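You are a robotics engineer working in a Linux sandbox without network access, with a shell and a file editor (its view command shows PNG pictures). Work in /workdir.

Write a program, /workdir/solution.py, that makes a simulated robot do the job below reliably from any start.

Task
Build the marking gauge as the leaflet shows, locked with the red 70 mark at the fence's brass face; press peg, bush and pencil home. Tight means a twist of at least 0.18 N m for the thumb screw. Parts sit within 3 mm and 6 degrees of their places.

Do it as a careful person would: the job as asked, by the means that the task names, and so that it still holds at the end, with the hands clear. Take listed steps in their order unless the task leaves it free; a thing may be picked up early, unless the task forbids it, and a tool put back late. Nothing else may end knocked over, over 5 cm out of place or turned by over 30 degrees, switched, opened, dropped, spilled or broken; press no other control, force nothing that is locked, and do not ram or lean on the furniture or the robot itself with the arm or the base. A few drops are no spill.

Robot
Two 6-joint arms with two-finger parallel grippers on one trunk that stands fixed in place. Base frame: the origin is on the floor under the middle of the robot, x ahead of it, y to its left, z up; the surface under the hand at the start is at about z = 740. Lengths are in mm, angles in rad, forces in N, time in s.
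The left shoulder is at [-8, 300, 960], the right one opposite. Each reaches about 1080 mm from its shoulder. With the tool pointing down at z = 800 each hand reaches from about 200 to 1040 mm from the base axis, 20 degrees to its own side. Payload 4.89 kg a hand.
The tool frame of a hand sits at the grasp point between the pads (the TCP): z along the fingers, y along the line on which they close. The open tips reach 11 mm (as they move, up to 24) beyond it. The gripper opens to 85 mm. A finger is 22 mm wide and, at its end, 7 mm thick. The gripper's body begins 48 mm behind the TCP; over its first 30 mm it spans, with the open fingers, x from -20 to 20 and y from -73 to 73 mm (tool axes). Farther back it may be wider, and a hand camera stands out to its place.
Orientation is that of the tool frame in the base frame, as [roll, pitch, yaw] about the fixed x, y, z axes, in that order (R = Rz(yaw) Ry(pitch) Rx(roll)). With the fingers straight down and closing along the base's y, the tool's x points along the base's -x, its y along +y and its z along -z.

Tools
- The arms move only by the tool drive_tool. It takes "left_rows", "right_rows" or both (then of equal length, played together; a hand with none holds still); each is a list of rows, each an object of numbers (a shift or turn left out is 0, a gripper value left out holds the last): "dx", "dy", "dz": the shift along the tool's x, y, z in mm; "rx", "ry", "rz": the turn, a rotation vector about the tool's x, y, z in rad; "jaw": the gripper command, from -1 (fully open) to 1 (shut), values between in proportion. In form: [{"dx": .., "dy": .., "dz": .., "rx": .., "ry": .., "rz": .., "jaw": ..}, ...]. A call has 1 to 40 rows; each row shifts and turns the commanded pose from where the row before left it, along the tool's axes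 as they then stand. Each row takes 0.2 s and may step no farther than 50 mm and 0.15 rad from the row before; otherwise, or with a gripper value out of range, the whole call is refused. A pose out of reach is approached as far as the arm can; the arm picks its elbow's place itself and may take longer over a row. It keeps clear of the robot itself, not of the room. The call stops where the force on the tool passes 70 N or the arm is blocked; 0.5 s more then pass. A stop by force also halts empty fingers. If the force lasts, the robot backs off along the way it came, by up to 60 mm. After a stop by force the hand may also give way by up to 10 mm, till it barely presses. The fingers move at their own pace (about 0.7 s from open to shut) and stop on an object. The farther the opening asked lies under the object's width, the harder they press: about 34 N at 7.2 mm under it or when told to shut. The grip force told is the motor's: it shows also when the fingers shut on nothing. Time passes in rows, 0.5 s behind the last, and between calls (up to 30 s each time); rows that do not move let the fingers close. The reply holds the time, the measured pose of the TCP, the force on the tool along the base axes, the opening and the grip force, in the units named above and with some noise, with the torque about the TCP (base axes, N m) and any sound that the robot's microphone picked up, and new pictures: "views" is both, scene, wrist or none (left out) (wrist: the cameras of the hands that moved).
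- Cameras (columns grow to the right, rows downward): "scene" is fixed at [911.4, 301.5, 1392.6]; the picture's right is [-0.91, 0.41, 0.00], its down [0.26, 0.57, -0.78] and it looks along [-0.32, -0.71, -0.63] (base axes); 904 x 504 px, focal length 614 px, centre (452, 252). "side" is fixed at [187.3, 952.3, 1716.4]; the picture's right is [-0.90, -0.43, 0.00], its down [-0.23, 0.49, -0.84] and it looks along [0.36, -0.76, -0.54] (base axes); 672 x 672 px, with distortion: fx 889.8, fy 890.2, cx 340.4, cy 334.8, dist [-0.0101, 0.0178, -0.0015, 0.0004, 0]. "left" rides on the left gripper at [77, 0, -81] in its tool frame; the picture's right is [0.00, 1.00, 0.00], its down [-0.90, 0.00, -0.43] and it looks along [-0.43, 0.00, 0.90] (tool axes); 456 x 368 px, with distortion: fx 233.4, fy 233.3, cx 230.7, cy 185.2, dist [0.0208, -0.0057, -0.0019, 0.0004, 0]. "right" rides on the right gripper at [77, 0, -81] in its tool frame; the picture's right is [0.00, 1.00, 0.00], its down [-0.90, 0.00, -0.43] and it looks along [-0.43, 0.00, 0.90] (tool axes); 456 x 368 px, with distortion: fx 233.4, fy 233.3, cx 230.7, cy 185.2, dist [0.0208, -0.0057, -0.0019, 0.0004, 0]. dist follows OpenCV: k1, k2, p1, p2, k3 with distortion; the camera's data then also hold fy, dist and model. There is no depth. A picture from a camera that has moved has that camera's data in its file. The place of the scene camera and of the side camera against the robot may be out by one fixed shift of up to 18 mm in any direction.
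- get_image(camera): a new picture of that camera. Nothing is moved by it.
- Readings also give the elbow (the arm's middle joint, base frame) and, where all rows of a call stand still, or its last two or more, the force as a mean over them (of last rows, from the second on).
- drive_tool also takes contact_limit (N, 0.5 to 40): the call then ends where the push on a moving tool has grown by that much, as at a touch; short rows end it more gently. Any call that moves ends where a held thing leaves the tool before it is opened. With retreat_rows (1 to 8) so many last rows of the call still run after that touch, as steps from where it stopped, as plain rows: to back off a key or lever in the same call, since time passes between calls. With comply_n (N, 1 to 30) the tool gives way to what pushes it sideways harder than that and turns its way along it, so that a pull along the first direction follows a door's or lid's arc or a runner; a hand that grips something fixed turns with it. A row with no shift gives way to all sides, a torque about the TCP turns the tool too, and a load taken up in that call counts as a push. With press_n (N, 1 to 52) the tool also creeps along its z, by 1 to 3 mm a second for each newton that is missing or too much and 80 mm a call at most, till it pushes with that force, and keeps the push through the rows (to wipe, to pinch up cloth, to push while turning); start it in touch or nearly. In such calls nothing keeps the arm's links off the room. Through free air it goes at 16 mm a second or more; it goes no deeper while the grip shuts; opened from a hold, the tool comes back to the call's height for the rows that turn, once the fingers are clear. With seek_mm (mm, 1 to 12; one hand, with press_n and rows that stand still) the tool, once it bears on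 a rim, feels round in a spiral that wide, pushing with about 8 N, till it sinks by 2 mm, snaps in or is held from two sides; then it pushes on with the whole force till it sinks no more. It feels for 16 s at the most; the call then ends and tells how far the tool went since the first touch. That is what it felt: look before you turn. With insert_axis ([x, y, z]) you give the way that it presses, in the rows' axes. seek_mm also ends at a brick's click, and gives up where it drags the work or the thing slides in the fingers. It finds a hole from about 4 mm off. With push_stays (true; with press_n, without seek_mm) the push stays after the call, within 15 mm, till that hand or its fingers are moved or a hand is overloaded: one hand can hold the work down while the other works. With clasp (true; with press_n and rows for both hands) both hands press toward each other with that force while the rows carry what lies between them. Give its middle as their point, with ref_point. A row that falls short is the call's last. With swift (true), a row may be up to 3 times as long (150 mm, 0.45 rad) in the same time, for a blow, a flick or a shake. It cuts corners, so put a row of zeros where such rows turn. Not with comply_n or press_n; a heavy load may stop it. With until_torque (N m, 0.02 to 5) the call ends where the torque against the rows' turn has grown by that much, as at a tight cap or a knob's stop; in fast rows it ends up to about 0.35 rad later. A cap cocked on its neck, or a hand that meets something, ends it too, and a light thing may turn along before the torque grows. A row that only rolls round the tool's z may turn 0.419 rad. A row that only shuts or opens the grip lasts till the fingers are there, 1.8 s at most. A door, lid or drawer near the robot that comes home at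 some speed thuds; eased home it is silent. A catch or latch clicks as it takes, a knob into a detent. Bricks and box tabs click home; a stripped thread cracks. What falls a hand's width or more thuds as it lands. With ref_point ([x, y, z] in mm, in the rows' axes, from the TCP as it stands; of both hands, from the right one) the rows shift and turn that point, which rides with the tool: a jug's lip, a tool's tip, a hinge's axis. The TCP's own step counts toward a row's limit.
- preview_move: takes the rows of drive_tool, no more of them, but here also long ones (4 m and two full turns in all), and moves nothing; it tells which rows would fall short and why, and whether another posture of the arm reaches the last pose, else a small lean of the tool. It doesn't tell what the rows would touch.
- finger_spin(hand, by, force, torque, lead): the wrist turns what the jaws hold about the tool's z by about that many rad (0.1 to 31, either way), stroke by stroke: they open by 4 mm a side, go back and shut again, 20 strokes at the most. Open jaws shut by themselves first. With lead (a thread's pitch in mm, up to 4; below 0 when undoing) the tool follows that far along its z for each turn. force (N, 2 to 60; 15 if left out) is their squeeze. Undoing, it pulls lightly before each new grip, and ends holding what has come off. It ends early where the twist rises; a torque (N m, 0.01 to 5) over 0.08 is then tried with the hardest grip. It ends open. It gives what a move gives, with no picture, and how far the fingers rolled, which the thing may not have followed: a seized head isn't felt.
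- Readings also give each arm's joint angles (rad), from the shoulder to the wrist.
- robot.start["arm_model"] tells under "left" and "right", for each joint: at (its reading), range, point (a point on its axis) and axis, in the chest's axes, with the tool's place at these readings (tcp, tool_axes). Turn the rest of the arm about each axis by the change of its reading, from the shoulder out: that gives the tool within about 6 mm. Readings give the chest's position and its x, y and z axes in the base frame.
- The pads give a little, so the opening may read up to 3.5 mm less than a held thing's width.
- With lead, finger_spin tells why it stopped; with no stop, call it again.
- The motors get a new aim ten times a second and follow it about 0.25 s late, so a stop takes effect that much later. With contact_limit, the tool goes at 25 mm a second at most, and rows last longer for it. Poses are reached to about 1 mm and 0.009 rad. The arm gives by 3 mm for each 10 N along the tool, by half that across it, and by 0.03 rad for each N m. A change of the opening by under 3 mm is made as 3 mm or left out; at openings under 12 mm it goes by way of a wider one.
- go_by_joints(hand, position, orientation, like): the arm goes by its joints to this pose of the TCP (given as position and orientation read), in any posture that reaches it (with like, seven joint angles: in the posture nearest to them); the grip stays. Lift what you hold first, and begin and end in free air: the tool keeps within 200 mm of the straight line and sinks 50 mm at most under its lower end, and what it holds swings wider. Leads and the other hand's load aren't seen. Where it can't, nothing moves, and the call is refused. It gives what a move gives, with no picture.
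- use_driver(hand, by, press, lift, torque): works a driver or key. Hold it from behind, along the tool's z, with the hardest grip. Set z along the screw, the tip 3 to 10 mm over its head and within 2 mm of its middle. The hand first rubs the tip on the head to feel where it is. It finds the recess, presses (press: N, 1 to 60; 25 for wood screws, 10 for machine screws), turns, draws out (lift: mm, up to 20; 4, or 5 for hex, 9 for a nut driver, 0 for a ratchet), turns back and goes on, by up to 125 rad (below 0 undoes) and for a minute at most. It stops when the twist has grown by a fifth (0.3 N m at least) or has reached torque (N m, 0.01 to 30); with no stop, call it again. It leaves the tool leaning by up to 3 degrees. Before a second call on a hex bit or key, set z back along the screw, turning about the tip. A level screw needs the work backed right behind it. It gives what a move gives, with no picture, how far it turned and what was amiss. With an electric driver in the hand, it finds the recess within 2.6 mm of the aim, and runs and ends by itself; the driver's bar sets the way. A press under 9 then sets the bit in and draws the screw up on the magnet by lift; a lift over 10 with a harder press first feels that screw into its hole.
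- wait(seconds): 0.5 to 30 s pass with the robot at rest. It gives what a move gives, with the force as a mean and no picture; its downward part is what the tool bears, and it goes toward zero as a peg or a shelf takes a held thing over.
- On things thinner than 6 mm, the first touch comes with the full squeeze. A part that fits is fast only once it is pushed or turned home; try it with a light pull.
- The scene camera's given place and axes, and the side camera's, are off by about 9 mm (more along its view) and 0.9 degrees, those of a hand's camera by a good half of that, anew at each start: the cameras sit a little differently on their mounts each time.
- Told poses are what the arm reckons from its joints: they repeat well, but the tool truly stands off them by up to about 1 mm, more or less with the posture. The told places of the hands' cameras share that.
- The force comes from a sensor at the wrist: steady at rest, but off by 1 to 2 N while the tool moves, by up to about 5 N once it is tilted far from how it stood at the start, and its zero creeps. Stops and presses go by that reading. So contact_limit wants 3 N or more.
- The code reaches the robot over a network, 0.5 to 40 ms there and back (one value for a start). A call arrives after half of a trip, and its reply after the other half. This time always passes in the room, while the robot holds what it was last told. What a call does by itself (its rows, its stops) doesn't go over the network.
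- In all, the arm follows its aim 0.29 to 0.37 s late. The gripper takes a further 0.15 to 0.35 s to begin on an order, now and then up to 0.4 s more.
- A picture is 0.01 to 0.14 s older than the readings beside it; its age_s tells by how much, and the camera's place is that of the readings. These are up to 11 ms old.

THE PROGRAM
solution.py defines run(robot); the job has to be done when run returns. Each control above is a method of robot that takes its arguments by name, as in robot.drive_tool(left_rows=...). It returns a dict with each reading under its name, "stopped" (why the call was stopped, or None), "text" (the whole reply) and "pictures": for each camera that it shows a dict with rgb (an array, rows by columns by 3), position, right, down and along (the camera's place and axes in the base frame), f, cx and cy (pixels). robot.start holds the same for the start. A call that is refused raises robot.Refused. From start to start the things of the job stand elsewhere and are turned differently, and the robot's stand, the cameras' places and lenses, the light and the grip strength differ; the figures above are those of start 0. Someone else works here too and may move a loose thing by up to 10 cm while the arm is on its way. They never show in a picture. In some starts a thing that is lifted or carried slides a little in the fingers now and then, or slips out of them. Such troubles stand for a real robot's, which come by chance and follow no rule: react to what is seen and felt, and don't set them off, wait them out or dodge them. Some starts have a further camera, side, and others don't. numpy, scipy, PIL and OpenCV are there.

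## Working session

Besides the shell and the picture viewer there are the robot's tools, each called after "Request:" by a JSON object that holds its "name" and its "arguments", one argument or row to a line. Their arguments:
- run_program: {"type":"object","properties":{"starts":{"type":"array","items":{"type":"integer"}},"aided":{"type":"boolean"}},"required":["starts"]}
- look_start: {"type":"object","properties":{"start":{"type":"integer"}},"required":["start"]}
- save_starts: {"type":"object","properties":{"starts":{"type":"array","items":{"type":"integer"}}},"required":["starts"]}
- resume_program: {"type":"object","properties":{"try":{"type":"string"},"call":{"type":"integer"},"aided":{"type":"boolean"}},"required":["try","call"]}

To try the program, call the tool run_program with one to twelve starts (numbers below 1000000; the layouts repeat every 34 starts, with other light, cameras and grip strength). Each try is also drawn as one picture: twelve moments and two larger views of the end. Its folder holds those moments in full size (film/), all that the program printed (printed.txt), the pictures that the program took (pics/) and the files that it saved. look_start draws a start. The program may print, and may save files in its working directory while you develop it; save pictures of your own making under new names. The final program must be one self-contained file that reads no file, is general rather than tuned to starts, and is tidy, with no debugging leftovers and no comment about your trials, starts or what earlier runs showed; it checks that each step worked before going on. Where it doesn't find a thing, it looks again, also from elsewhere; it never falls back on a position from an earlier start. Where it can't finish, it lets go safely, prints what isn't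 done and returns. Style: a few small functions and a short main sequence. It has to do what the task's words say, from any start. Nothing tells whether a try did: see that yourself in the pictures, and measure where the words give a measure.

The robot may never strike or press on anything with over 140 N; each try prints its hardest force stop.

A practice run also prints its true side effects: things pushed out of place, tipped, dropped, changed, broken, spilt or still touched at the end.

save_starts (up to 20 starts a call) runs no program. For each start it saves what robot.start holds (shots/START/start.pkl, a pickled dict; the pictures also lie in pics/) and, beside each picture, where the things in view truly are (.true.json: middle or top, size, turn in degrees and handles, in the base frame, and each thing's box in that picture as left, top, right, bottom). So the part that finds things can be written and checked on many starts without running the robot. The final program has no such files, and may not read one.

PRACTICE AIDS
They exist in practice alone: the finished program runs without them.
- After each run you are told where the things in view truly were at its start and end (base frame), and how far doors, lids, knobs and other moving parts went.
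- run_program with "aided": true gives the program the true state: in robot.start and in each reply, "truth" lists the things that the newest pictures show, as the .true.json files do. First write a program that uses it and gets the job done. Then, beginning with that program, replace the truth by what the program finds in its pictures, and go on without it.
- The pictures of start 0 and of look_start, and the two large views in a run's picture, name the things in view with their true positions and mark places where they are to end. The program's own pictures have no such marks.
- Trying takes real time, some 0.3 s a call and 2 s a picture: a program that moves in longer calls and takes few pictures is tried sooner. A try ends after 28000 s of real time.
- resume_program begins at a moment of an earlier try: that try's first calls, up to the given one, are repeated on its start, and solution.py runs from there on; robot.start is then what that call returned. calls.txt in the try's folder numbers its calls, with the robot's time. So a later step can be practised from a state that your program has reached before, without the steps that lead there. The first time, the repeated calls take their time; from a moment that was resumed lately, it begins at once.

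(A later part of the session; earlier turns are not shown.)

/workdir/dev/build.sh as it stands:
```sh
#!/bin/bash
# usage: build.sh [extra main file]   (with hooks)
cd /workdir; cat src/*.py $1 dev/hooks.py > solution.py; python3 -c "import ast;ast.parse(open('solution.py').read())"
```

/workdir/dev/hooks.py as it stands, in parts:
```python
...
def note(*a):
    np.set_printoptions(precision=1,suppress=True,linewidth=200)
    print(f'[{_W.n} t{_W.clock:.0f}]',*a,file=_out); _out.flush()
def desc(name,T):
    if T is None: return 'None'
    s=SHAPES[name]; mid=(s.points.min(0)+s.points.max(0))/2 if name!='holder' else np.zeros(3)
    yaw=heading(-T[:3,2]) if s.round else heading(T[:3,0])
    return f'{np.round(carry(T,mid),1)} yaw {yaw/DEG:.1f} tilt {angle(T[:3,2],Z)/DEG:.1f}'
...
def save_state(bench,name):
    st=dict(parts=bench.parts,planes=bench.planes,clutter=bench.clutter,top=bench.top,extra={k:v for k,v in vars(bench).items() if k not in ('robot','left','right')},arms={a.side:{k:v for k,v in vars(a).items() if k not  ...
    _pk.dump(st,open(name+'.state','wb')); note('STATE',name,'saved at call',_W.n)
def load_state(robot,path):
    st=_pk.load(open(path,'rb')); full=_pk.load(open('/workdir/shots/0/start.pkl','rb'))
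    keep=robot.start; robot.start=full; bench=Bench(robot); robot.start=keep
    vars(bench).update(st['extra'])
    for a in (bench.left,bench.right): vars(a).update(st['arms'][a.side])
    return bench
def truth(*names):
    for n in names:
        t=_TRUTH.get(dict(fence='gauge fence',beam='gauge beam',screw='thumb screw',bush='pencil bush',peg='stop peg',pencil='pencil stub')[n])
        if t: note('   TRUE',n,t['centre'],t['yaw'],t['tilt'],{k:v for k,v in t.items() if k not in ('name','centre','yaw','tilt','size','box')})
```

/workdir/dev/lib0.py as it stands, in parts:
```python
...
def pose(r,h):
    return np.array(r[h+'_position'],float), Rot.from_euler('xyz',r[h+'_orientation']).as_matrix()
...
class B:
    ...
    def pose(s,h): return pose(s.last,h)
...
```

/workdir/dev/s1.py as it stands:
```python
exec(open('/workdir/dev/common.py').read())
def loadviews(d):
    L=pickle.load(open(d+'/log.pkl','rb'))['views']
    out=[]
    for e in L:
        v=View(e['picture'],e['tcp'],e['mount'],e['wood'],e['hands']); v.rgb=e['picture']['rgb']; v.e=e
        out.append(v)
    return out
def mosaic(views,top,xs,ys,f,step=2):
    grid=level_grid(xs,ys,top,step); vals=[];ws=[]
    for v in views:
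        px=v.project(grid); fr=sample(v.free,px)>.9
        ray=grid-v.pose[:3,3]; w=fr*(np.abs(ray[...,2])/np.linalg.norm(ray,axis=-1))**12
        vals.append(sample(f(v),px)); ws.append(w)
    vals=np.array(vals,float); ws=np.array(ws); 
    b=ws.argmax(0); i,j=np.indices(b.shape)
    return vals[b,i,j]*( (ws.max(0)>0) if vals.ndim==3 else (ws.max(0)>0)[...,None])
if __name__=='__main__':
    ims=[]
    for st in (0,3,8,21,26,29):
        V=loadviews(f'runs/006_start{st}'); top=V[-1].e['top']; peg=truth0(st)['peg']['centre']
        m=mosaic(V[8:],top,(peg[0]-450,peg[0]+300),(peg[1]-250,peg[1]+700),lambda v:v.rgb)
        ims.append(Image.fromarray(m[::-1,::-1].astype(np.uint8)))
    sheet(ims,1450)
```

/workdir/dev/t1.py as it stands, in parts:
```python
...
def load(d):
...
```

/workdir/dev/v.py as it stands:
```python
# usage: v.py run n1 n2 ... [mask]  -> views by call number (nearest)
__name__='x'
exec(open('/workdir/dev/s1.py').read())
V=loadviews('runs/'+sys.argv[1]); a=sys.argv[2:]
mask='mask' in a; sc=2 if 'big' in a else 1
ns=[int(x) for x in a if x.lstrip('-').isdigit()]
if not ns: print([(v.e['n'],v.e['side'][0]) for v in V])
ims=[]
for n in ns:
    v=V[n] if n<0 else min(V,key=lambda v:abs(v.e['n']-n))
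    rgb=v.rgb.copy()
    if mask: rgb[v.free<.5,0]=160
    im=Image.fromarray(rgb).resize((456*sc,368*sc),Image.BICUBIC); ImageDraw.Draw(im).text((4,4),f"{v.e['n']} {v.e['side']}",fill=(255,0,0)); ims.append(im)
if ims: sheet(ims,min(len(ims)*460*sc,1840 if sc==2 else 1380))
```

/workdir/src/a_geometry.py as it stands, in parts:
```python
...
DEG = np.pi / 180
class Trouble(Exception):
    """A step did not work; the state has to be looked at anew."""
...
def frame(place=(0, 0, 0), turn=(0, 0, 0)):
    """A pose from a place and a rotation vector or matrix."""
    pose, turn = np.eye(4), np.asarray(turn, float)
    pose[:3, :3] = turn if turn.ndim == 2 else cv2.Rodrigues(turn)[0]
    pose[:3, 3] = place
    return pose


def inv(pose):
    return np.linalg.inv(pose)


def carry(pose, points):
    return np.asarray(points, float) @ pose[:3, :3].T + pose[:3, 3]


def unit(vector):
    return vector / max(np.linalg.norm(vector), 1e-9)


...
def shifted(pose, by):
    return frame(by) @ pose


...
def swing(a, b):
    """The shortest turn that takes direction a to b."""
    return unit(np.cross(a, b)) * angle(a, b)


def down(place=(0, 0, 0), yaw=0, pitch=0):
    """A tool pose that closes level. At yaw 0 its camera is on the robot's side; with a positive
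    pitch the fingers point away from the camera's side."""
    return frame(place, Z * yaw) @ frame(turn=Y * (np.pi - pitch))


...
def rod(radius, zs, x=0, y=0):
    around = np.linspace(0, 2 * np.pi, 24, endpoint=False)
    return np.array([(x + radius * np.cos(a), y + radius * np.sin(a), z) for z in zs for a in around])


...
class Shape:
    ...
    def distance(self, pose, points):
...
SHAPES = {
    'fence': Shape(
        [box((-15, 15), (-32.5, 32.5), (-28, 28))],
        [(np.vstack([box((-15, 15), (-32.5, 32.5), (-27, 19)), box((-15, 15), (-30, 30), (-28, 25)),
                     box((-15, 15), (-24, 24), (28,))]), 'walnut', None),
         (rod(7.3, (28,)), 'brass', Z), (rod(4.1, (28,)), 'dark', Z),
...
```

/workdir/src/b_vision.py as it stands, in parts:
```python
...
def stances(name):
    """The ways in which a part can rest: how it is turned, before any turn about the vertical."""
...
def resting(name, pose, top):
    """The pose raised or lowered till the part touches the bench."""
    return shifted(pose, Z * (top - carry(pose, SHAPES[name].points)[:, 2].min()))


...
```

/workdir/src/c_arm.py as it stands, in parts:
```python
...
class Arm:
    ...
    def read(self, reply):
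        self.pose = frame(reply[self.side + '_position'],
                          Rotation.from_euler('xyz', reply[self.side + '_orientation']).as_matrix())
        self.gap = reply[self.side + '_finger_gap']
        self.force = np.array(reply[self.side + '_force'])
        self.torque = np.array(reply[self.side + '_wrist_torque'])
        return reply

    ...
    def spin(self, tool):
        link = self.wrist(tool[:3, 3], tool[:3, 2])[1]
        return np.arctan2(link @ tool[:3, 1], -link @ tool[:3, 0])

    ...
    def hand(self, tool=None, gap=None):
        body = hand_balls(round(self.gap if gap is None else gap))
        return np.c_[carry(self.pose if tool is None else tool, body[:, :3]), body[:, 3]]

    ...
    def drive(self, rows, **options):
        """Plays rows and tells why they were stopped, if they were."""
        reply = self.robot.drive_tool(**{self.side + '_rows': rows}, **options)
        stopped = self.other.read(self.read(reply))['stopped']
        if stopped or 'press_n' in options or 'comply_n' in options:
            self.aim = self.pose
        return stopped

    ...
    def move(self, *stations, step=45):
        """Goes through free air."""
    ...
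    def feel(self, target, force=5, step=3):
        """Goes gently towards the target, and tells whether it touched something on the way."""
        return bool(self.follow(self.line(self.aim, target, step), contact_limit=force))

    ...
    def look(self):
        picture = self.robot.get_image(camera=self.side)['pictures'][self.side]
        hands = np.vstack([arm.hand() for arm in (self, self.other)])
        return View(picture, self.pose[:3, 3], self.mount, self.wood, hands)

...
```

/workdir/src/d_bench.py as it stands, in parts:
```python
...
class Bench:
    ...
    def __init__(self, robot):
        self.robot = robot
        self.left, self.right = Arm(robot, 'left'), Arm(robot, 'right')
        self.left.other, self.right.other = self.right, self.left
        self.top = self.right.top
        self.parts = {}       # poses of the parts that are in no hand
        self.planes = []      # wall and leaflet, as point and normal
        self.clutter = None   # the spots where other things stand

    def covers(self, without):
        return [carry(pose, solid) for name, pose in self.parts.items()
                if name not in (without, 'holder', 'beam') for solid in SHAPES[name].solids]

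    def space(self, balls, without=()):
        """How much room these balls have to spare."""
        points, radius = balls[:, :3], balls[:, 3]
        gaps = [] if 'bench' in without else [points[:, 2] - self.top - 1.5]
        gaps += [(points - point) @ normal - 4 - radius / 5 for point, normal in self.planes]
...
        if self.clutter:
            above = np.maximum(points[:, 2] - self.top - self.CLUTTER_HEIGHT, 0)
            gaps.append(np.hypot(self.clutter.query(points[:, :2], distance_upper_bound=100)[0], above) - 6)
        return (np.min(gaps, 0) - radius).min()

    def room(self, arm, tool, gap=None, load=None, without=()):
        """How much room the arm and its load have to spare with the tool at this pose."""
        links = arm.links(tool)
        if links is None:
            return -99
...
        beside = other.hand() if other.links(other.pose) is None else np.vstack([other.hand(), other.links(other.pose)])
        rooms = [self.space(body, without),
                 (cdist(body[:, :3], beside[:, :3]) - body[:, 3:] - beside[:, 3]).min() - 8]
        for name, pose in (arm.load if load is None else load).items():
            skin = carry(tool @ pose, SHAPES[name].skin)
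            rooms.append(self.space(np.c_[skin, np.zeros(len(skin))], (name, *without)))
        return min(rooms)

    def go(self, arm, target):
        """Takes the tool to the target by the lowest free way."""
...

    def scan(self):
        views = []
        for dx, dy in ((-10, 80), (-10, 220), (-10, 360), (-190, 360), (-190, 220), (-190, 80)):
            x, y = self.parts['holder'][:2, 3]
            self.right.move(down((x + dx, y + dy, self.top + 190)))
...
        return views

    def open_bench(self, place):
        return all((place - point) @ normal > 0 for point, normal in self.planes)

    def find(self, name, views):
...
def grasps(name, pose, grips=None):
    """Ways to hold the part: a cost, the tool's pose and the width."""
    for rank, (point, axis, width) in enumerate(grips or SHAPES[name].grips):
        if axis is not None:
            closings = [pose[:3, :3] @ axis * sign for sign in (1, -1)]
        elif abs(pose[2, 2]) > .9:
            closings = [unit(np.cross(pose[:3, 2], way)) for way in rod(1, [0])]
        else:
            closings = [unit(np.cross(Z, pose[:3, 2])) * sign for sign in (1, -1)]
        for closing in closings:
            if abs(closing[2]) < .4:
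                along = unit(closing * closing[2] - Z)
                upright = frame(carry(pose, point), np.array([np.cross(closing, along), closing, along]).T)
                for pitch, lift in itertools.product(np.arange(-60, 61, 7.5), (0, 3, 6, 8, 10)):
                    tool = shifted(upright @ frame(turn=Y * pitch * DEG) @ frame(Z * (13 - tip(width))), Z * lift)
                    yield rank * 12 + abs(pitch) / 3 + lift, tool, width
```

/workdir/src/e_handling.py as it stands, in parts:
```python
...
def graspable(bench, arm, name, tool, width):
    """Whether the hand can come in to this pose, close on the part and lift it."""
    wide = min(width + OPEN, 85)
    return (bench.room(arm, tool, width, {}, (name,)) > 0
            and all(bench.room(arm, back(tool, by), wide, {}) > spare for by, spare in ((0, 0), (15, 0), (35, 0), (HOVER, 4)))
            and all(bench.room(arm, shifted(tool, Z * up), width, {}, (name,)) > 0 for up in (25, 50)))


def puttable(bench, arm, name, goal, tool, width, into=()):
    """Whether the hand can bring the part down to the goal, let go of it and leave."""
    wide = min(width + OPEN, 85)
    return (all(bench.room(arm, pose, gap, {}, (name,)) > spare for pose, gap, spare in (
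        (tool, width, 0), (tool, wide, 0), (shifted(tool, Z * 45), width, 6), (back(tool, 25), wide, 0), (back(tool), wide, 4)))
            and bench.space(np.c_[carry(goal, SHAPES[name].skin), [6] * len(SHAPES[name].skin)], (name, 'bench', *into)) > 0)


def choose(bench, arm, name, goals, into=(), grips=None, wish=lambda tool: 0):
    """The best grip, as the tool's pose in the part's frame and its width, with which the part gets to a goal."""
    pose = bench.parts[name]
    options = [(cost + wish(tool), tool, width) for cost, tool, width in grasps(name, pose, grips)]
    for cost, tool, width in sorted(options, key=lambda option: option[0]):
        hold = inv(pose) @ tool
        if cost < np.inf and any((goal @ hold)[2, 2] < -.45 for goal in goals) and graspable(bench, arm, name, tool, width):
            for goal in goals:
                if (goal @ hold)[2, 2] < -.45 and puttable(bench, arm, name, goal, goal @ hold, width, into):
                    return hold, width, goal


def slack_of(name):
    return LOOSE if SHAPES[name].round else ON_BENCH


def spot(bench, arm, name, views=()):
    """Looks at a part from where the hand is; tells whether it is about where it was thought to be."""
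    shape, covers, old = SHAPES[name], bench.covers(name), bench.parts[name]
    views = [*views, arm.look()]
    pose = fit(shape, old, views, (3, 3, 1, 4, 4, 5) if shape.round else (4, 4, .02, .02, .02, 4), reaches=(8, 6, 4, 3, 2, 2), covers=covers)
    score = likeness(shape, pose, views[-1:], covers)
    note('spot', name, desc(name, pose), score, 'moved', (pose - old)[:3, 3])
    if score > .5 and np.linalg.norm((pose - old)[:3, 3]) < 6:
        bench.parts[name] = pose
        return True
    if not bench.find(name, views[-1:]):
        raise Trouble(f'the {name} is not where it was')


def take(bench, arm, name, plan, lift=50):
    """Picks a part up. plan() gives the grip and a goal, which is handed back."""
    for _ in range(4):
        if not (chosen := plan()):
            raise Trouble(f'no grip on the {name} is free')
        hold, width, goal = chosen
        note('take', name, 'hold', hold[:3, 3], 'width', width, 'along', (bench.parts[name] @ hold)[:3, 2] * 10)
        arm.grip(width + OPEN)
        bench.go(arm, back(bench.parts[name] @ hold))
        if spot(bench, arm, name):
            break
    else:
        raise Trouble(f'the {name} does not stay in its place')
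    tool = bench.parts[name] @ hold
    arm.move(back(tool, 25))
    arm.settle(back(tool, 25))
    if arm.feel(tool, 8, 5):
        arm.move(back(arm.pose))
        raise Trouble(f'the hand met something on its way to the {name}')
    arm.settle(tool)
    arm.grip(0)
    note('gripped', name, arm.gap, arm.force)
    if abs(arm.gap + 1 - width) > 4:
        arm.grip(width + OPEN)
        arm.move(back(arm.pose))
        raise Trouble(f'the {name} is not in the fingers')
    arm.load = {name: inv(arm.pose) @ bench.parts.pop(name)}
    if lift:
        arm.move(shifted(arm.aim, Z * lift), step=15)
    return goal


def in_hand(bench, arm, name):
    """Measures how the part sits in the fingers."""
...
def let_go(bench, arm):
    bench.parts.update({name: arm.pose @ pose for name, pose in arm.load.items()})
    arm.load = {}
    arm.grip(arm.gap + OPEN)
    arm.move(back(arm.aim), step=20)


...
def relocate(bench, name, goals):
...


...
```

```bash
cd /workdir && python3 - <<'EOF'
s=open('src/d_bench.py').read()
s=s.replace("""        gaps += [SHAPES[name].distance(pose, points) - 1.5 for name, pose in self.parts.items() if name not in without]""",
"""        gaps += [SHAPES[name].distance(self.pose(name), points) - 1.5 for name in self.parts if name not in without]""")
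s=s.replace("""    def covers(self, without):
        return [carry(pose, solid) for name, pose in self.parts.items()
""","""    def pose(self, name):
        for arm in (self.left, self.right):
            if name in arm.load:
                return arm.pose @ arm.load[name]
        return self.parts[name]

    def covers(self, without):
        return [carry(self.pose(name), solid) for name in self.parts
""")
s=s.replace("""        body, other = np.vstack([arm.hand(tool, gap), links]), arm.other
""","""        body, other, without = np.vstack([arm.hand(tool, gap), links]), arm.other, (*arm.load, *without)
""")
s=s.replace("(name, *without)))","without))")
s=s.replace("# poses of the parts that are in no hand","# where the parts were last seen or left")
open('src/d_bench.py','w').write(s)
s=open('src/e_handling.py').read()
s=s.replace("bench.parts.pop(name)","bench.parts[name]")
open('src/e_handling.py','w').write(s)
EOF
cat > dev/x3.py <<'EOF'


def run(robot):
    bench = load_state(robot, '/workdir/runs/011_start31/held.state')
    left, right = bench.left, bench.right
    bench.parts['fence'] = bench.parts['beam'] = np.eye(4)
    right.load['fence'] = inv(right.pose) @ frame((451.9, -228.1, 767.9), Z * 89 * DEG) @ frame(Y * .6)
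    at = lambda depth, y=0, z=0: bench.pose('fence') @ frame((115 - depth, y, z)) @ inv(left.load['beam'])
    tipp = carry(left.load['beam'], X * -100)
    left.move(at(-4))
    for d in (10, 60, 115):
        hit = left.feel(at(d), 10, 1.5 if d == 10 else 5)
        note('depth', carry(inv(bench.pose('fence')) @ left.pose, tipp), left.force, left.torque, right.force)
    left.look(); right.look(); truth('fence', 'beam')
    let_go(bench, right); right.look(); left.look(); truth('fence', 'beam')
    fence = bench.parts['fence']
    seat = fence @ frame(Z * 37.5)
    goals = [seat @ frame(turn=Z * turn * 15 * DEG) for turn in range(24)]
    name = 'screw'; arm = right
    goal = take(bench, arm, name, lambda: choose(bench, arm, name, goals, ('fence', 'beam'), wish=lambda tool: 30 * (tool[2, 0] < 0)))
    arm.look(); truth('screw')
    bench.go(arm, shifted(goal, Z * (18.5 + 15)) @ inv(arm.load[name]))
    in_hand(bench, arm, name); left.look(); truth('screw', 'fence')
    spot(bench, arm, 'fence')
    save_state(bench, 'above')
EOF
dev/build.sh dev/x3.py
```

```text
(no output)
```

Request:
{"name": "resume_program", "arguments": {
  "try": "runs/011_start31",
  "call": 113,
  "aided": true
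}}

```text
start 31: the program ran to its end; ended at 180 s after 10 calls; force stops 0; side effects: pg beam is still touched; picture: runs/014_start31/film.png
truly, at the start (base frame, mm): gauge fence middle [539.0, -399.0, 768.0], turned 81.0 degrees; gauge beam middle [755.0, -257.0, 749.0], turned 95.0 degrees; thumb screw middle [756.0, -392.0, 753.0], turned -15.0 degrees; stop peg middle [785.0, -553.0, 775.0], turned -90.0 degrees; pencil bush middle [581.0, -332.0, 750.0], turned -160.0 degrees; pencil stub middle [784.0, -510.0, 786.0], turned -90.0 degrees; handle knob middle [580.0, -10.0, 751.0], turned -90.0 degrees; orange nail tin middle [650.0, -48.0, 769.0], turned -113.0 degrees; yellow nail tin middle [650.0, 30.0, 769.0], turned -130.0 degrees; black nail tin middle [728.0, -48.0, 769.0], turned -79.0 degrees; white nail tin middle [728.0, 30.0, 769.0], turned -96.0 degrees
truly, at the end (base frame, mm): gauge fence middle [452.0, -229.0, 769.0], turned 89.0 degrees; gauge beam middle [453.0, -227.0, 769.0], turned 89.0 degrees; thumb screw middle [756.0, -392.0, 753.0], turned -15.0 degrees; stop peg middle [785.0, -553.0, 775.0], turned -90.0 degrees; pencil bush middle [581.0, -332.0, 750.0], turned -160.0 degrees; pencil stub middle [784.0, -510.0, 786.0], turned -90.0 degrees; handle knob middle [580.0, -10.0, 751.0], turned -90.0 degrees; orange nail tin middle [650.0, -48.0, 769.0], turned -113.0 degrees; yellow nail tin middle [650.0, 30.0, 769.0], turned -130.0 degrees; black nail tin middle [728.0, -48.0, 769.0], turned -79.0 degrees; white nail tin middle [728.0, 30.0, 769.0], turned -96.0 degrees; blue nail tin middle [806.0, -48.0, 769.0], turned -45.0 degrees; red nail tin middle [806.0, 30.0, 769.0], turned -62.0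 degrees; tote floor middle [660.0, 220.0, 747.0], turned -90.0 degrees
CRASH n.py", line 885, in run
    goal = take(bench, arm, name, lambda: choose(bench, arm, name, goals, ('fence', 'beam'), wish=lambda tool: 30 * (tool[2, 0] < 0)))
  File "solution.py", line 803, in take
    raise Trouble(f'no grip on the {name} is free')
<run_path>.Trouble: no grip on the screw is free
```

```bash
cd /workdir && cat runs/014*/notes.txt | cut -c1-220; python3 dev/v.py 014_start31
```

```text
[2 t171]     drive_tool left {'contact_limit': 10} [454.7, -28.1, 782.1] F [0.7, -1.0, -1.7] M [-0.01, 0.06, -0.07] gap 21.8 
[2 t171] depth [5.1 0.8 0.1] [ 0.7 -1.  -1.7] [-0.   0.1 -0.1] [-0.6 -0.1  0.6]
[3 t173]     drive_tool left {'contact_limit': 10} [454.8, -78.0, 782.8] F [0.6, -0.9, -2.7] M [0.03, 0.02, -0.05] gap 21.8 
[3 t173] depth [-44.7  -0.2   0.3] [ 0.6 -0.9 -2.7] [ 0.   0.  -0.1] [0.  0.  0.4]
[4 t176]     drive_tool left {'contact_limit': 10} [454.0, -132.5, 782.9] F [-0.1, -0.6, -3.0] M [0.13, 0.03, -0.08] gap 21.8 
[4 t176] depth [-99.1  -0.5   0.4] [-0.1 -0.6 -3. ] [ 0.1  0.  -0.1] [ 0.3 -0.5  1.3]
[6 t176]    TRUE fence [452.0, -229.0, 768.0] 89.0 0 {'foot_top_z': [740.0, 796.0]}
[6 t176]    TRUE beam [453.0, -227.0, 768.0] 89.0 0 {'foot_top_z': [758.0, 778.0]}
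[10 t180]    TRUE fence [452.0, -229.0, 769.0] 89.0 0 {'foot_top_z': [740.0, 797.0]}
[10 t180]    TRUE beam [453.0, -227.0, 769.0] 89.0 0 {'foot_top_z': [759.0, 778.0]}
[10 t180] Traceback (most recent call last):
  File "solution.py", line 934, in run
    try: _run(_W(robot))
         ~~~~^^^^^^^^^^^
  File "solution.py", line 885, in run
    goal = take(bench, arm, name, lambda: choose(bench, arm, name, goals, ('fence', 'beam'), wish=lambda tool: 30 * (tool[2, 0] < 0)))
  File "solution.py", line 803, in take
    raise Trouble(f'no grip on the {name} is free')
<run_path>.Trouble: no grip on the screw is free

[10 t180] real 21.266618251800537
[(5, 'l'), (6, 'r'), (9, 'r'), (10, 'l')]
```

```bash
cd /workdir && python3 - <<'EOF'
s=open('src/e_handling.py').read()
i=s.index("def choose("); j=s.index("def slack_of")
s=s[:i]+'''def choose(bench, arm, name, goals, into=(), grips=None, wish=lambda tool: 0):
    """The best grip, as the tool's pose in the part's frame and its width, with which the part gets to a goal."""
    pose, goals = bench.parts[name], np.array(goals)
    options = [(cost + wish(tool), tool, width) for cost, tool, width in grasps(name, pose, grips)]
    for _, tool, width in sorted(options, key=lambda option: option[0]):
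        hold = inv(pose) @ tool
        ends = goals @ hold
        fitting = np.flatnonzero((ends[:, 2, 2] < -.45) & (np.abs(ends[:, 2, 1]) < .2))
        if len(fitting) and graspable(bench, arm, name, tool, width):
            for i in sorted(fitting, key=lambda i: abs(arm.spin(ends[i]) - arm.spin(tool) / 3) + i / 100)[:30]:
                if puttable(bench, arm, name, goals[i], ends[i], width, into):
                    return hold, width, goals[i]


def all_round(pose):
    """A round part's pose at any turn about its own axis."""
    return [pose @ frame(turn=Z * turn * 15 * DEG) for turn in range(24)]


def free_places(bench, name):
    """Resting poses in the open, with a round part's head towards the robot."""
    x, found = bench.parts['holder'][0, 3], []
    for dx, y, yaw in itertools.product((-170, -220, -120), (-300, -250, -350, -200), (180, 135, 225, 90, 270)):
        pose = resting(name, frame((x + dx, y, 0), Z * yaw * DEG) @ stances(name)[0], bench.top)
        skin = carry(pose, SHAPES[name].skin)
        if bench.space(np.c_[skin, [40] * len(skin)], (name, 'bench')) > 0:
            found.append(pose)
    return [turn for pose in found[:10] for turn in (all_round(pose) if SHAPES[name].round else [pose])]


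def fetch(bench, name, goals, into=(), grips=None, wish=lambda tool: 0):
    """Takes a part so that it can be brought to one of the goals, moving it into the open first if need be."""
    for _ in range(3):
        if choose(bench, bench.right, name, goals, into, grips, wish):
            break
        relocate(bench, name, free_places(bench, name))
    return take(bench, bench.right, name, lambda: choose(bench, bench.right, name, goals, into, grips, wish))


'''+s[j:]
open('src/e_handling.py','w').write(s)
s=open('src/d_bench.py').read()
s=s.replace("closings = [unit(np.cross(pose[:3, 2], way)) for way in rod(1, [0])]","closings = rod(1, [0]) @ pose[:3, :3].T")
open('src/d_bench.py','w').write(s)
s=open('dev/x3.py').read()
s=s.replace("take(bench, arm, name, lambda: choose(bench, arm, name, goals, ('fence', 'beam'), wish=lambda tool: 30 * (tool[2, 0] < 0)))","fetch(bench, name, goals, ('fence', 'beam'), [((0, 0, 8), None, 26)], wish=lambda tool: 30 * (tool[2, 0] < 0))")
open('dev/x3.py','w').write(s)
EOF
dev/build.sh dev/x3.py
```

```text
(no output)
```

Request:
{"name": "resume_program", "arguments": {
  "try": "runs/011_start31",
  "call": 113,
  "aided": true
}}

```text
start 31: the program ran to its end; ended at 185 s after 13 calls; force stops 0; side effects: pg beam is still touched; picture: runs/015_start31/film.png
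truly, at the start (base frame, mm): gauge fence middle [539.0, -399.0, 768.0], turned 81.0 degrees; gauge beam middle [755.0, -257.0, 749.0], turned 95.0 degrees; thumb screw middle [756.0, -392.0, 753.0], turned -15.0 degrees; stop peg middle [785.0, -553.0, 775.0], turned -90.0 degrees; pencil bush middle [581.0, -332.0, 750.0], turned -160.0 degrees; pencil stub middle [784.0, -510.0, 786.0], turned -90.0 degrees; handle knob middle [580.0, -10.0, 751.0], turned -90.0 degrees; orange nail tin middle [650.0, -48.0, 769.0], turned -113.0 degrees; yellow nail tin middle [650.0, 30.0, 769.0], turned -130.0 degrees; black nail tin middle [728.0, -48.0, 769.0], turned -79.0 degrees; white nail tin middle [728.0, 30.0, 769.0], turned -96.0 degrees
truly, at the end (base frame, mm): gauge fence middle [452.0, -228.0, 768.0], turned 89.0 degrees; gauge beam middle [453.0, -227.0, 768.0], turned 89.0 degrees; thumb screw middle [780.0, -313.0, 758.0], turned 110.0 degrees; stop peg middle [785.0, -553.0, 775.0], turned -90.0 degrees; pencil bush middle [581.0, -332.0, 750.0], turned -160.0 degrees; pencil stub middle [784.0, -510.0, 786.0], turned -90.0 degrees; handle knob middle [580.0, -10.0, 751.0], turned -90.0 degrees; orange nail tin middle [650.0, -48.0, 769.0], turned -113.0 degrees; yellow nail tin middle [650.0, 30.0, 769.0], turned -130.0 degrees; marking gauge leaflet middle [997.0, -368.0, 873.0], turned -89.0 degrees; black nail tin middle [728.0, -48.0, 769.0], turned -79.0 degrees; white nail tin middle [728.0, 30.0, 769.0], turned -96.0 degrees; blue nail tin middle [806.0, -48.0, 769.0], turned -45.0 degrees; red nail tin middle [806.0, 30.0, 769.0], turned -62.0 degrees; tote floor middle [660.0, 220.0, 747.0], turned -90.0 degrees
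CRASH ] < 0))
  File "solution.py", line 805, in fetch
    return take(bench, bench.right, name, lambda: choose(bench, bench.right, name, goals, into, grips, wish))
  File "solution.py", line 830, in take
    raise Trouble(f'no grip on the {name} is free')
<run_path>.Trouble: no grip on the screw is free
```

```bash
cd /workdir && tail -n +11 runs/015*/notes.txt | cut -c1-220; python3 dev/v.py 015_start31
```

```text
[10 t179] take screw hold [-17.4  -1.7  12.5] width 26 along [ 4.8 -1.3 -8.7]
[13 t185] spot screw [ 756.6 -392.9  752.3] yaw -14.8 tilt 92.9 -0.011023104 moved [ 0.   0.1 -0. ]
[13 t185] found screw [ 743.2 -337.3  760.6] yaw -173.9 tilt 112.1 0.8470763
[13 t185] Traceback (most recent call last):
  File "solution.py", line 961, in run
    try: _run(_W(robot))
         ~~~~^^^^^^^^^^^
  File "solution.py", line 912, in run
    goal = fetch(bench, name, goals, ('fence', 'beam'), [((0, 0, 8), None, 26)], wish=lambda tool: 30 * (tool[2, 0] < 0))
  File "solution.py", line 805, in fetch
    return take(bench, bench.right, name, lambda: choose(bench, bench.right, name, goals, into, grips, wish))
  File "solution.py", line 830, in take
    raise Trouble(f'no grip on the {name} is free')
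<run_path>.Trouble: no grip on the screw is free

[13 t185] real 25.840944290161133
[(5, 'l'), (6, 'r'), (9, 'r'), (10, 'l'), (13, 'r')]
```

```bash
cd /workdir && python3 dev/v.py 015_start31 5 6 9 10 13; ls runs/015_start31/film; tail -5 runs/015_start31/calls.txt
```

```text
00_167s.png
01_167s.png
02_167s.png
03_176s.png
04_176s.png
05_176s.png
06_176s.png
07_176s.png
08_176s.png
09_185s.png
10_185s.png
11_185s.png
122 179.3 s get_image
123 179.3 s get_image
124 180.9 s drive_tool
125 184.8 s drive_tool
126 184.8 s get_image
```

View /tmp/a.png

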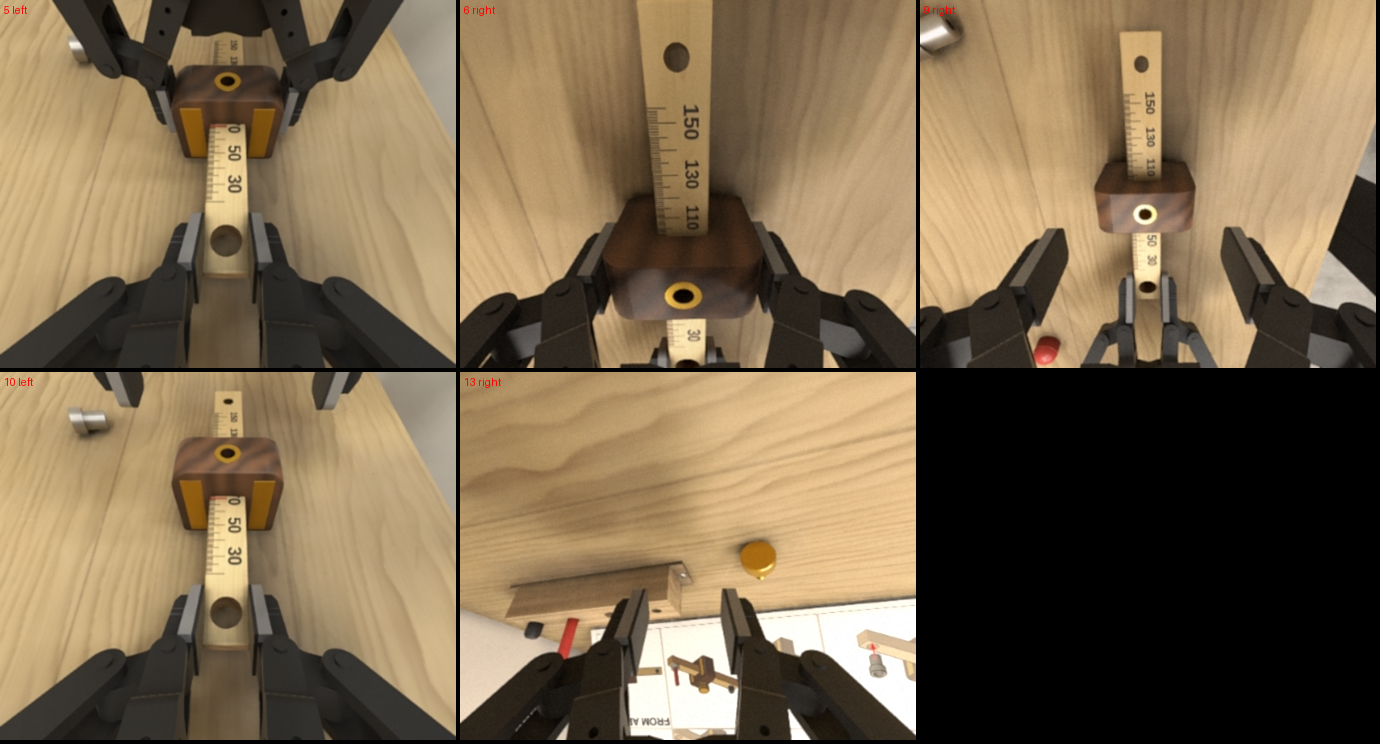

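View /workdir/runs/015_start31/film.png

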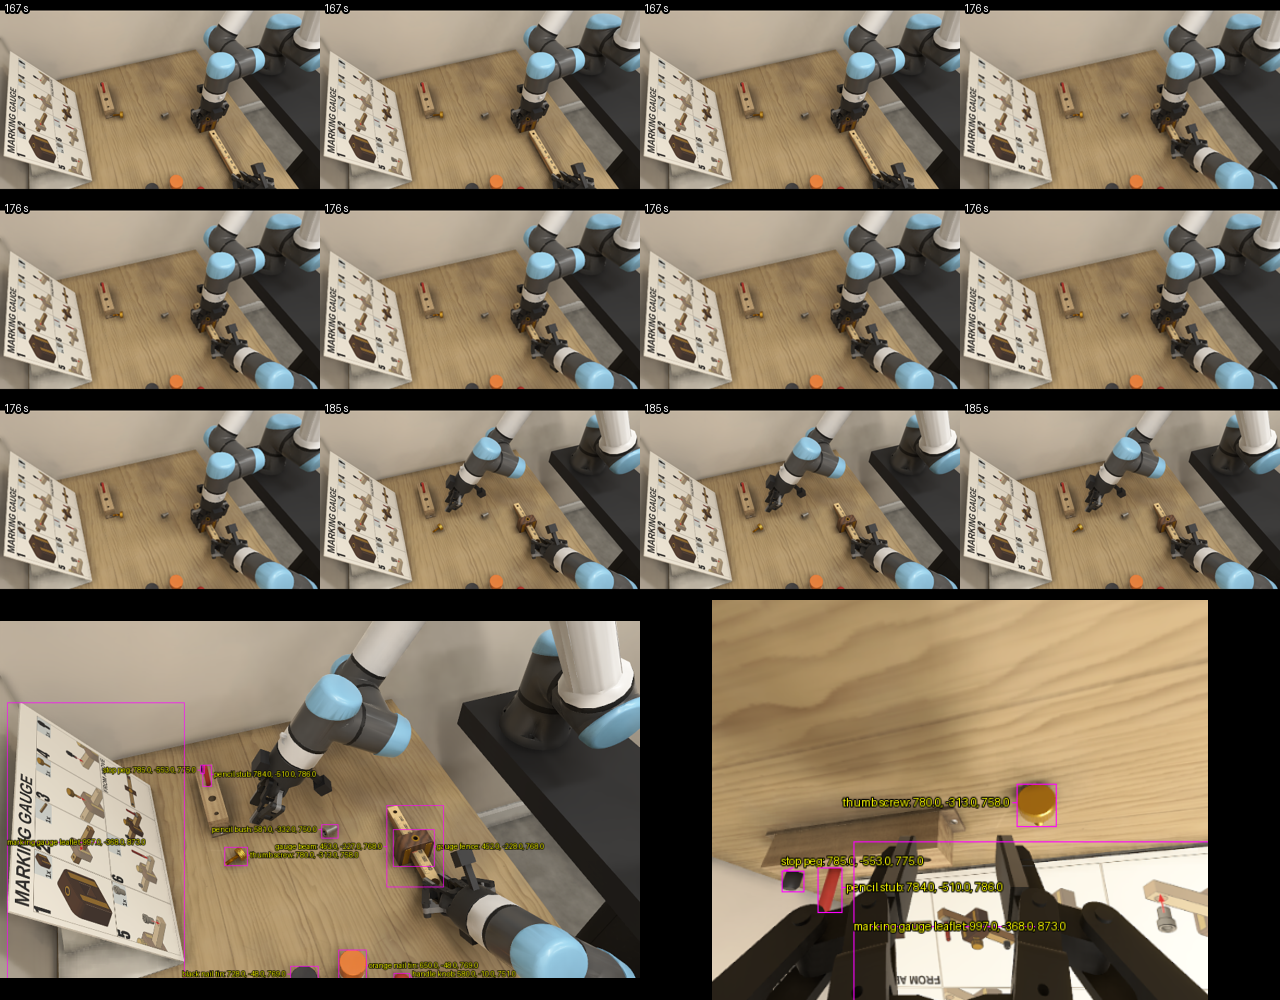

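```bash
cd /workdir && python3 - <<'EOF'
s=open('src/e_handling.py').read()
s=s.replace("""    if not bench.find(name, views[-1:]):
        raise Trouble(f'the {name} is not where it was')
""","""    bench.recover(name)
""")
open('src/e_handling.py','w').write(s)
s=open('src/d_bench.py').read()
i=s.index("    def scan(self):"); j=s.index("    def open_bench")
s=s[:i]+'''    def scan(self, places=None):
        """Views from above, by default of the whole bench."""
        x, y = self.parts['holder'][:2, 3]
        whole = [(x + dx, y + dy) for dx, dy in ((-10, 80), (-10, 220), (-10, 360), (-190, 360), (-190, 220), (-190, 80))]
        views = []
        for place in places or whole:
            tool = down((min(place[0], x), max(place[1], y + 80), self.top + 190))
            if self.room(self.right, tool) > 10:
                self.go(self.right, tool)
                views.append(self.right.look())
        return views

    def recover(self, name):
        """Looks for a part around its last place, and then everywhere."""
        x, y = self.parts[name][:2, 3]
        if not (self.find(name, self.scan([(x + 20, y - 50), (x + 20, y + 50)])) or self.find(name, self.scan())):
            raise Trouble(f'the {name} is not found')

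'''+s[j:]
open('src/d_bench.py','w').write(s)
s=open('src/e_handling.py').read()
s=s.replace("""    for _ in range(3):
        if choose(bench, bench.right, name, goals, into, grips, wish):
            break
        relocate(bench, name, free_places(bench, name))
    return take(bench, bench.right, name, lambda: choose(bench, bench.right, name, goals, into, grips, wish))
""","""    def plan():
        for _ in range(3):
            if chosen := choose(bench, bench.right, name, goals, into, grips, wish):
                return chosen
            relocate(bench, name, free_places(bench, name))
    return take(bench, bench.right, name, plan)
""")
s=s.replace("""        if spot(bench, arm, name):
            break""","""        if spot(bench, arm, name):
            break
        truth(name)""")
open('src/e_handling.py','w').write(s)
EOF
dev/build.sh dev/x3.py
```

```text
(no output)
```

Request:
{"name": "resume_program", "arguments": {
  "try": "runs/011_start31",
  "call": 113,
  "aided": true
}}

```text
start 31: the program ran to its end; ended at 229 s after 44 calls; force stops 0; side effects: pg beam is still touched; pg screw is still touched; picture: runs/016_start31/film.png
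truly, at the start (base frame, mm): gauge fence middle [539.0, -399.0, 768.0], turned 81.0 degrees; gauge beam middle [755.0, -257.0, 749.0], turned 95.0 degrees; thumb screw middle [756.0, -392.0, 753.0], turned -15.0 degrees; stop peg middle [785.0, -553.0, 775.0], turned -90.0 degrees; pencil bush middle [581.0, -332.0, 750.0], turned -160.0 degrees; pencil stub middle [784.0, -510.0, 786.0], turned -90.0 degrees; handle knob middle [580.0, -10.0, 751.0], turned -90.0 degrees; orange nail tin middle [650.0, -48.0, 769.0], turned -113.0 degrees; yellow nail tin middle [650.0, 30.0, 769.0], turned -130.0 degrees; black nail tin middle [728.0, -48.0, 769.0], turned -79.0 degrees; white nail tin middle [728.0, 30.0, 769.0], turned -96.0 degrees
truly, at the end (base frame, mm): gauge fence middle [452.0, -229.0, 768.0], turned 89.0 degrees; gauge beam middle [453.0, -227.0, 769.0], turned 89.0 degrees; thumb screw middle [449.0, -229.0, 833.0], turned -151.0 degrees; stop peg middle [785.0, -553.0, 775.0], turned -90.0 degrees; pencil bush middle [581.0, -332.0, 750.0], turned -160.0 degrees; pencil stub middle [784.0, -510.0, 786.0], turned -90.0 degrees; handle knob middle [580.0, -10.0, 751.0], turned -90.0 degrees; orange nail tin middle [650.0, -48.0, 769.0], turned -113.0 degrees; yellow nail tin middle [650.0, 30.0, 769.0], turned -130.0 degrees; black nail tin middle [728.0, -48.0, 769.0], turned -79.0 degrees; white nail tin middle [728.0, 30.0, 769.0], turned -96.0 degrees; blue nail tin middle [806.0, -48.0, 769.0], turned -45.0 degrees; red nail tin middle [806.0, 30.0, 769.0], turned -62.0 degrees; tote floor middle [660.0, 220.0, 747.0], turned -90.0 degrees
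```

```bash
cd /workdir && tail -n +11 runs/016*/notes.txt | cut -c1-220; python3 dev/v.py 016_start31
```

```text
[10 t180] take screw hold [-17.4  -1.7  12.5] width 26 along [ 4.8 -1.3 -8.7]
[12 t185]     drive_tool right {} [707.1, -379.3, 820.0] F [-0.9, -1.5, 1.3] M [0.21, 0.01, 0.13] gap 40.2 heard: thud
[13 t185] spot screw [ 756.6 -393.1  752.3] yaw -14.8 tilt 92.9 -0.012876268 moved [-0.  -0.1  0. ]
[17 t188] found screw [ 781.7 -300.7  741.1] yaw 49.9 tilt 16.9 0.85367495
[17 t188]    TRUE screw [791.0, -300.0, 750.0] 93.0 72 {'foot_top_z': [726.0, 773.0]}
[17 t188] take screw hold [-3.  -0.8 18.2] width 26 along [ -0.1   0.1 -10. ]
[20 t194] spot screw [ 781.2 -299.3  740.7] yaw 53.1 tilt 20.6 0.28146335 moved [-0.7  0.9 -0.6]
[24 t200] found screw [ 792.3 -300.1  748. ] yaw 14.7 tilt 78.2 0.8969973
[24 t200]    TRUE screw [791.0, -300.0, 750.0] 93.0 72 {'foot_top_z': [726.0, 773.0]}
[24 t200] take screw hold [-15.4  -0.2  14.1] width 26 along [ 2.5  0.7 -9.7]
[27 t207] spot screw [ 791.6 -300.2  747.4] yaw 13.8 tilt 75.8 0.8796 moved [-0.6 -0.  -0.2]
[33 t214]     drive_tool right {'contact_limit': 8} [774.0, -304.7, 766.4] F [-0.7, -0.8, 0.6] M [0.14, -0.07, 0.01] gap 40.2 
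[38 t220] gripped screw 25.7 [-0.6 -0.3  0.7]
[40 t221]    TRUE screw [791.0, -300.0, 799.0] 93.0 72 {'foot_top_z': [776.0, 822.0]}
[42 t229] in hand screw shift [-2.  -0.   0.3] turn [ 0.  -8.6 -0. ] 0.85815185 gap 25.7
[43 t229]    TRUE screw [449.0, -229.0, 833.0] -151.0 3 {'foot_top_z': [812.0, 854.0]}
[43 t229]    TRUE fence [452.0, -229.0, 768.0] 89.0 0 {'foot_top_z': [740.0, 797.0]}
[44 t229] spot fence [ 453.6 -229.   767.9] yaw 90.1 tilt 0.0 0.6053873 moved [ 2.2 -1.   0. ]
[44 t229] STATE above saved at call 44
[44 t229] real 101.71296048164368
[(5, 'l'), (6, 'r'), (9, 'r'), (10, 'l'), (13, 'r'), (15, 'r'), (17, 'r'), (20, 'r'), (22, 'r'), (24, 'r'), (27, 'r'), (40, 'r'), (42, 'r'), (43, 'l'), (44, 'r')]
```

```bash
cd /workdir && python3 dev/v.py 016_start31 17 24 27 40 42 43
```

```text
(no output)
```

View /tmp/a.png

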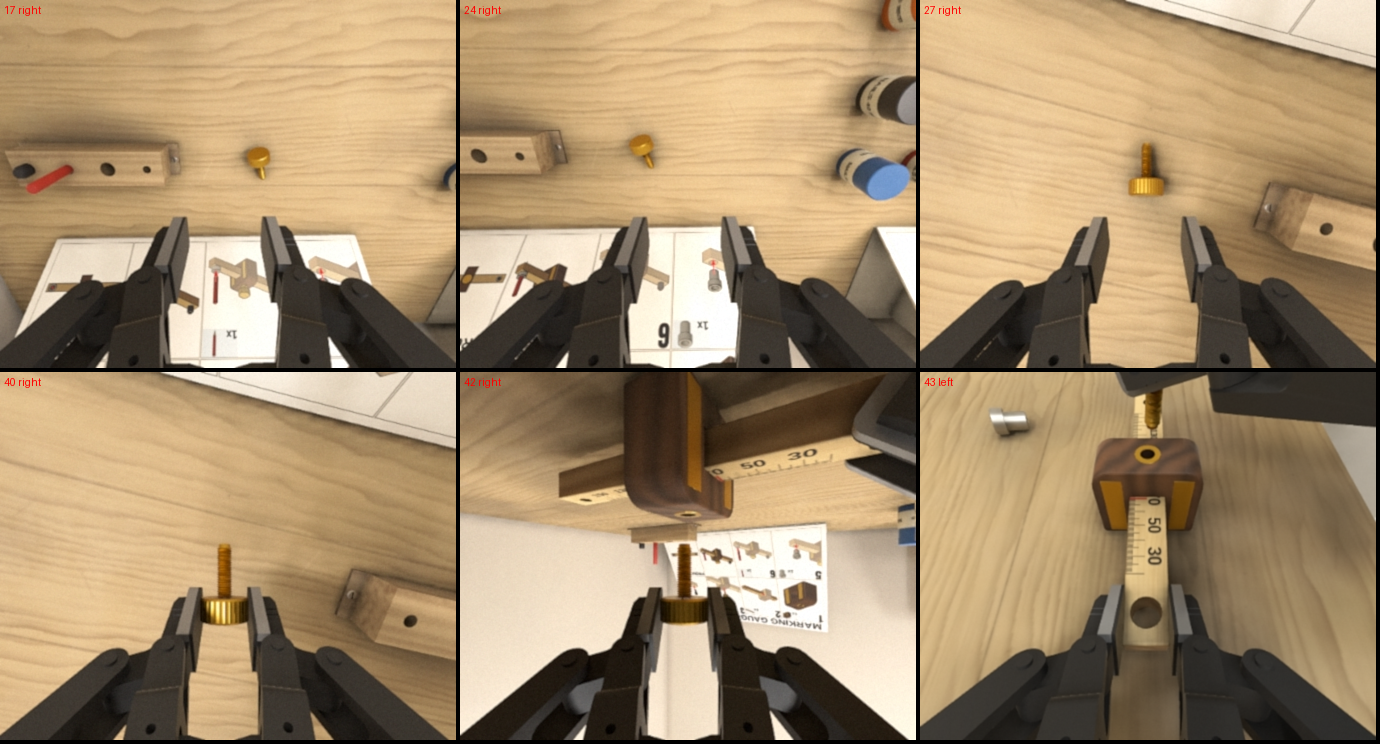

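```bash
cd /workdir && cat > dev/x4.py <<'EOF'


def run(robot):
    bench = load_state(robot, '/workdir/runs/016_start31/above.state')
    left, right = bench.left, bench.right
    arm = right; name = 'screw'
    # undo the over-correction
    p = bench.pose('screw'); note(desc('screw', p), p[:3, 2] * 100)
    mid = carry(p, Z * -8)
    up = frame((449.2, -229, 833), swing(Z, unit(Z + np.tan(3 * DEG) * unit(p[:3, 2] * (1, 1, 0))))) @ frame(Z * 8)
    up[:3, :3] = frame(turn=swing(p[:3, 2], up[:3, 2]))[:3, :3] @ p[:3, :3]
    arm.load[name] = inv(arm.pose) @ up
    goal = frame((452.2, -228.7, 768.3 + 37.5), frame(turn=swing(up[:3, 2], Z))[:3, :3] @ up[:3, :3])
    tool = goal @ inv(arm.load[name])
    arm.move(shifted(tool, Z * 22.5))
    arm.look(); left.look(); truth('screw', 'fence')
    arm.feel(shifted(tool, Z * -2), 4, 2)
    note('above seat', (arm.pose - tool)[:3, 3]); arm.look(); left.look(); truth('screw', 'fence')
    arm.drive([{}] * 3, press_n=8, seek_mm=4, insert_axis=(-arm.pose[2, :3]).tolist())
    note('above seat', (arm.pose - tool)[:3, 3]); arm.look(); left.look(); truth('screw', 'fence')
    let_go(bench, arm)
    arm.look(); left.look(); truth('screw', 'fence', 'beam')
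    save_state(bench, 'stands')
EOF
dev/build.sh dev/x4.py
```

```text
(no output)
```

Request:
{"name": "resume_program", "arguments": {
  "try": "runs/016_start31",
  "call": 157,
  "aided": true
}}

```text
start 31: the program ran to its end; ended at 240 s after 13 calls; force stops 0; side effects: pg beam is still touched; picture: runs/017_start31/film.png
truly, at the start (base frame, mm): gauge fence middle [539.0, -399.0, 768.0], turned 81.0 degrees; gauge beam middle [755.0, -257.0, 749.0], turned 95.0 degrees; thumb screw middle [756.0, -392.0, 753.0], turned -15.0 degrees; stop peg middle [785.0, -553.0, 775.0], turned -90.0 degrees; pencil bush middle [581.0, -332.0, 750.0], turned -160.0 degrees; pencil stub middle [784.0, -510.0, 786.0], turned -90.0 degrees; handle knob middle [580.0, -10.0, 751.0], turned -90.0 degrees; orange nail tin middle [650.0, -48.0, 769.0], turned -113.0 degrees; yellow nail tin middle [650.0, 30.0, 769.0], turned -130.0 degrees; black nail tin middle [728.0, -48.0, 769.0], turned -79.0 degrees; white nail tin middle [728.0, 30.0, 769.0], turned -96.0 degrees
truly, at the end (base frame, mm): gauge fence middle [453.0, -230.0, 768.0], turned 89.0 degrees; gauge beam middle [453.0, -227.0, 768.0], turned 89.0 degrees; thumb screw middle [453.0, -230.0, 802.0], turned -151.0 degrees; stop peg middle [785.0, -553.0, 775.0], turned -90.0 degrees; pencil bush middle [581.0, -332.0, 750.0], turned -160.0 degrees; pencil stub middle [784.0, -510.0, 786.0], turned -90.0 degrees; handle knob middle [580.0, -10.0, 751.0], turned -90.0 degrees; orange nail tin middle [650.0, -48.0, 769.0], turned -113.0 degrees; yellow nail tin middle [650.0, 30.0, 769.0], turned -130.0 degrees; black nail tin middle [728.0, -48.0, 769.0], turned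 -79.0 degrees; white nail tin middle [728.0, 30.0, 769.0], turned -96.0 degrees; blue nail tin middle [806.0, -48.0, 769.0], turned -45.0 degrees; red nail tin middle [806.0, 30.0, 769.0], turned -62.0 degrees; tote floor middle [660.0, 220.0, 747.0], turned -90.0 degrees
```

```bash
cd /workdir && cat runs/017*/notes.txt | cut -c1-260; python3 dev/v.py 017_start31 -8 -7 -6 -5 -2 -1
```

```text
[0 t0] [ 453.2 -231.3  833.5] yaw -30.8 tilt 8.6 [-12.9   7.7  98.9]
[3 t230]    TRUE screw [452.0, -230.0, 820.0] -151.0 0 {'foot_top_z': [800.0, 841.0]}
[3 t230]    TRUE fence [452.0, -229.0, 768.0] 89.0 0 {'foot_top_z': [740.0, 797.0]}
[4 t232]     drive_tool right {'contact_limit': 4} [441.3, -223.8, 838.3] F [0.1, -3.2, 3.2] M [0.38, 0.17, 0.41] gap 25.7 stopped in row 6 (right hand): TOUCH
[4 t232] above seat [-0.1 -1.3 18.4]
[6 t232]    TRUE screw [452.0, -230.0, 816.0] -151.0 0 {'foot_top_z': [796.0, 836.0]}
[6 t232]    TRUE fence [452.0, -228.0, 768.0] 89.0 0 {'foot_top_z': [740.0, 796.0]}
[7 t237]     drive_tool right {'press_n': 8, 'seek_mm': 4, 'insert_axis': [0.87, 0.0, 0.49]} [442.3, -223.7, 824.1] F [-0.9, -2.4, 3.2] M [0.36, 0.26, 0.31] gap 25.7 the right tool went since the first touch: [1.0, -0.1, -13.9] | stopped in row 3 (right hand):
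[7 t237] above seat [ 0.9 -1.2  4.2]
[9 t237]    TRUE screw [453.0, -230.0, 802.0] -151.0 0 {'foot_top_z': [782.0, 822.0]}
[9 t237]    TRUE fence [453.0, -230.0, 768.0] 89.0 0 {'foot_top_z': [740.0, 796.0]}
[13 t240]    TRUE screw [453.0, -230.0, 802.0] -151.0 0 {'foot_top_z': [782.0, 822.0]}
[13 t240]    TRUE fence [453.0, -230.0, 768.0] 89.0 0 {'foot_top_z': [740.0, 796.0]}
[13 t240]    TRUE beam [453.0, -227.0, 768.0] 89.0 0 {'foot_top_z': [758.0, 778.0]}
[13 t240] STATE stands saved at call 13
[13 t240] real 18.152894020080566
```

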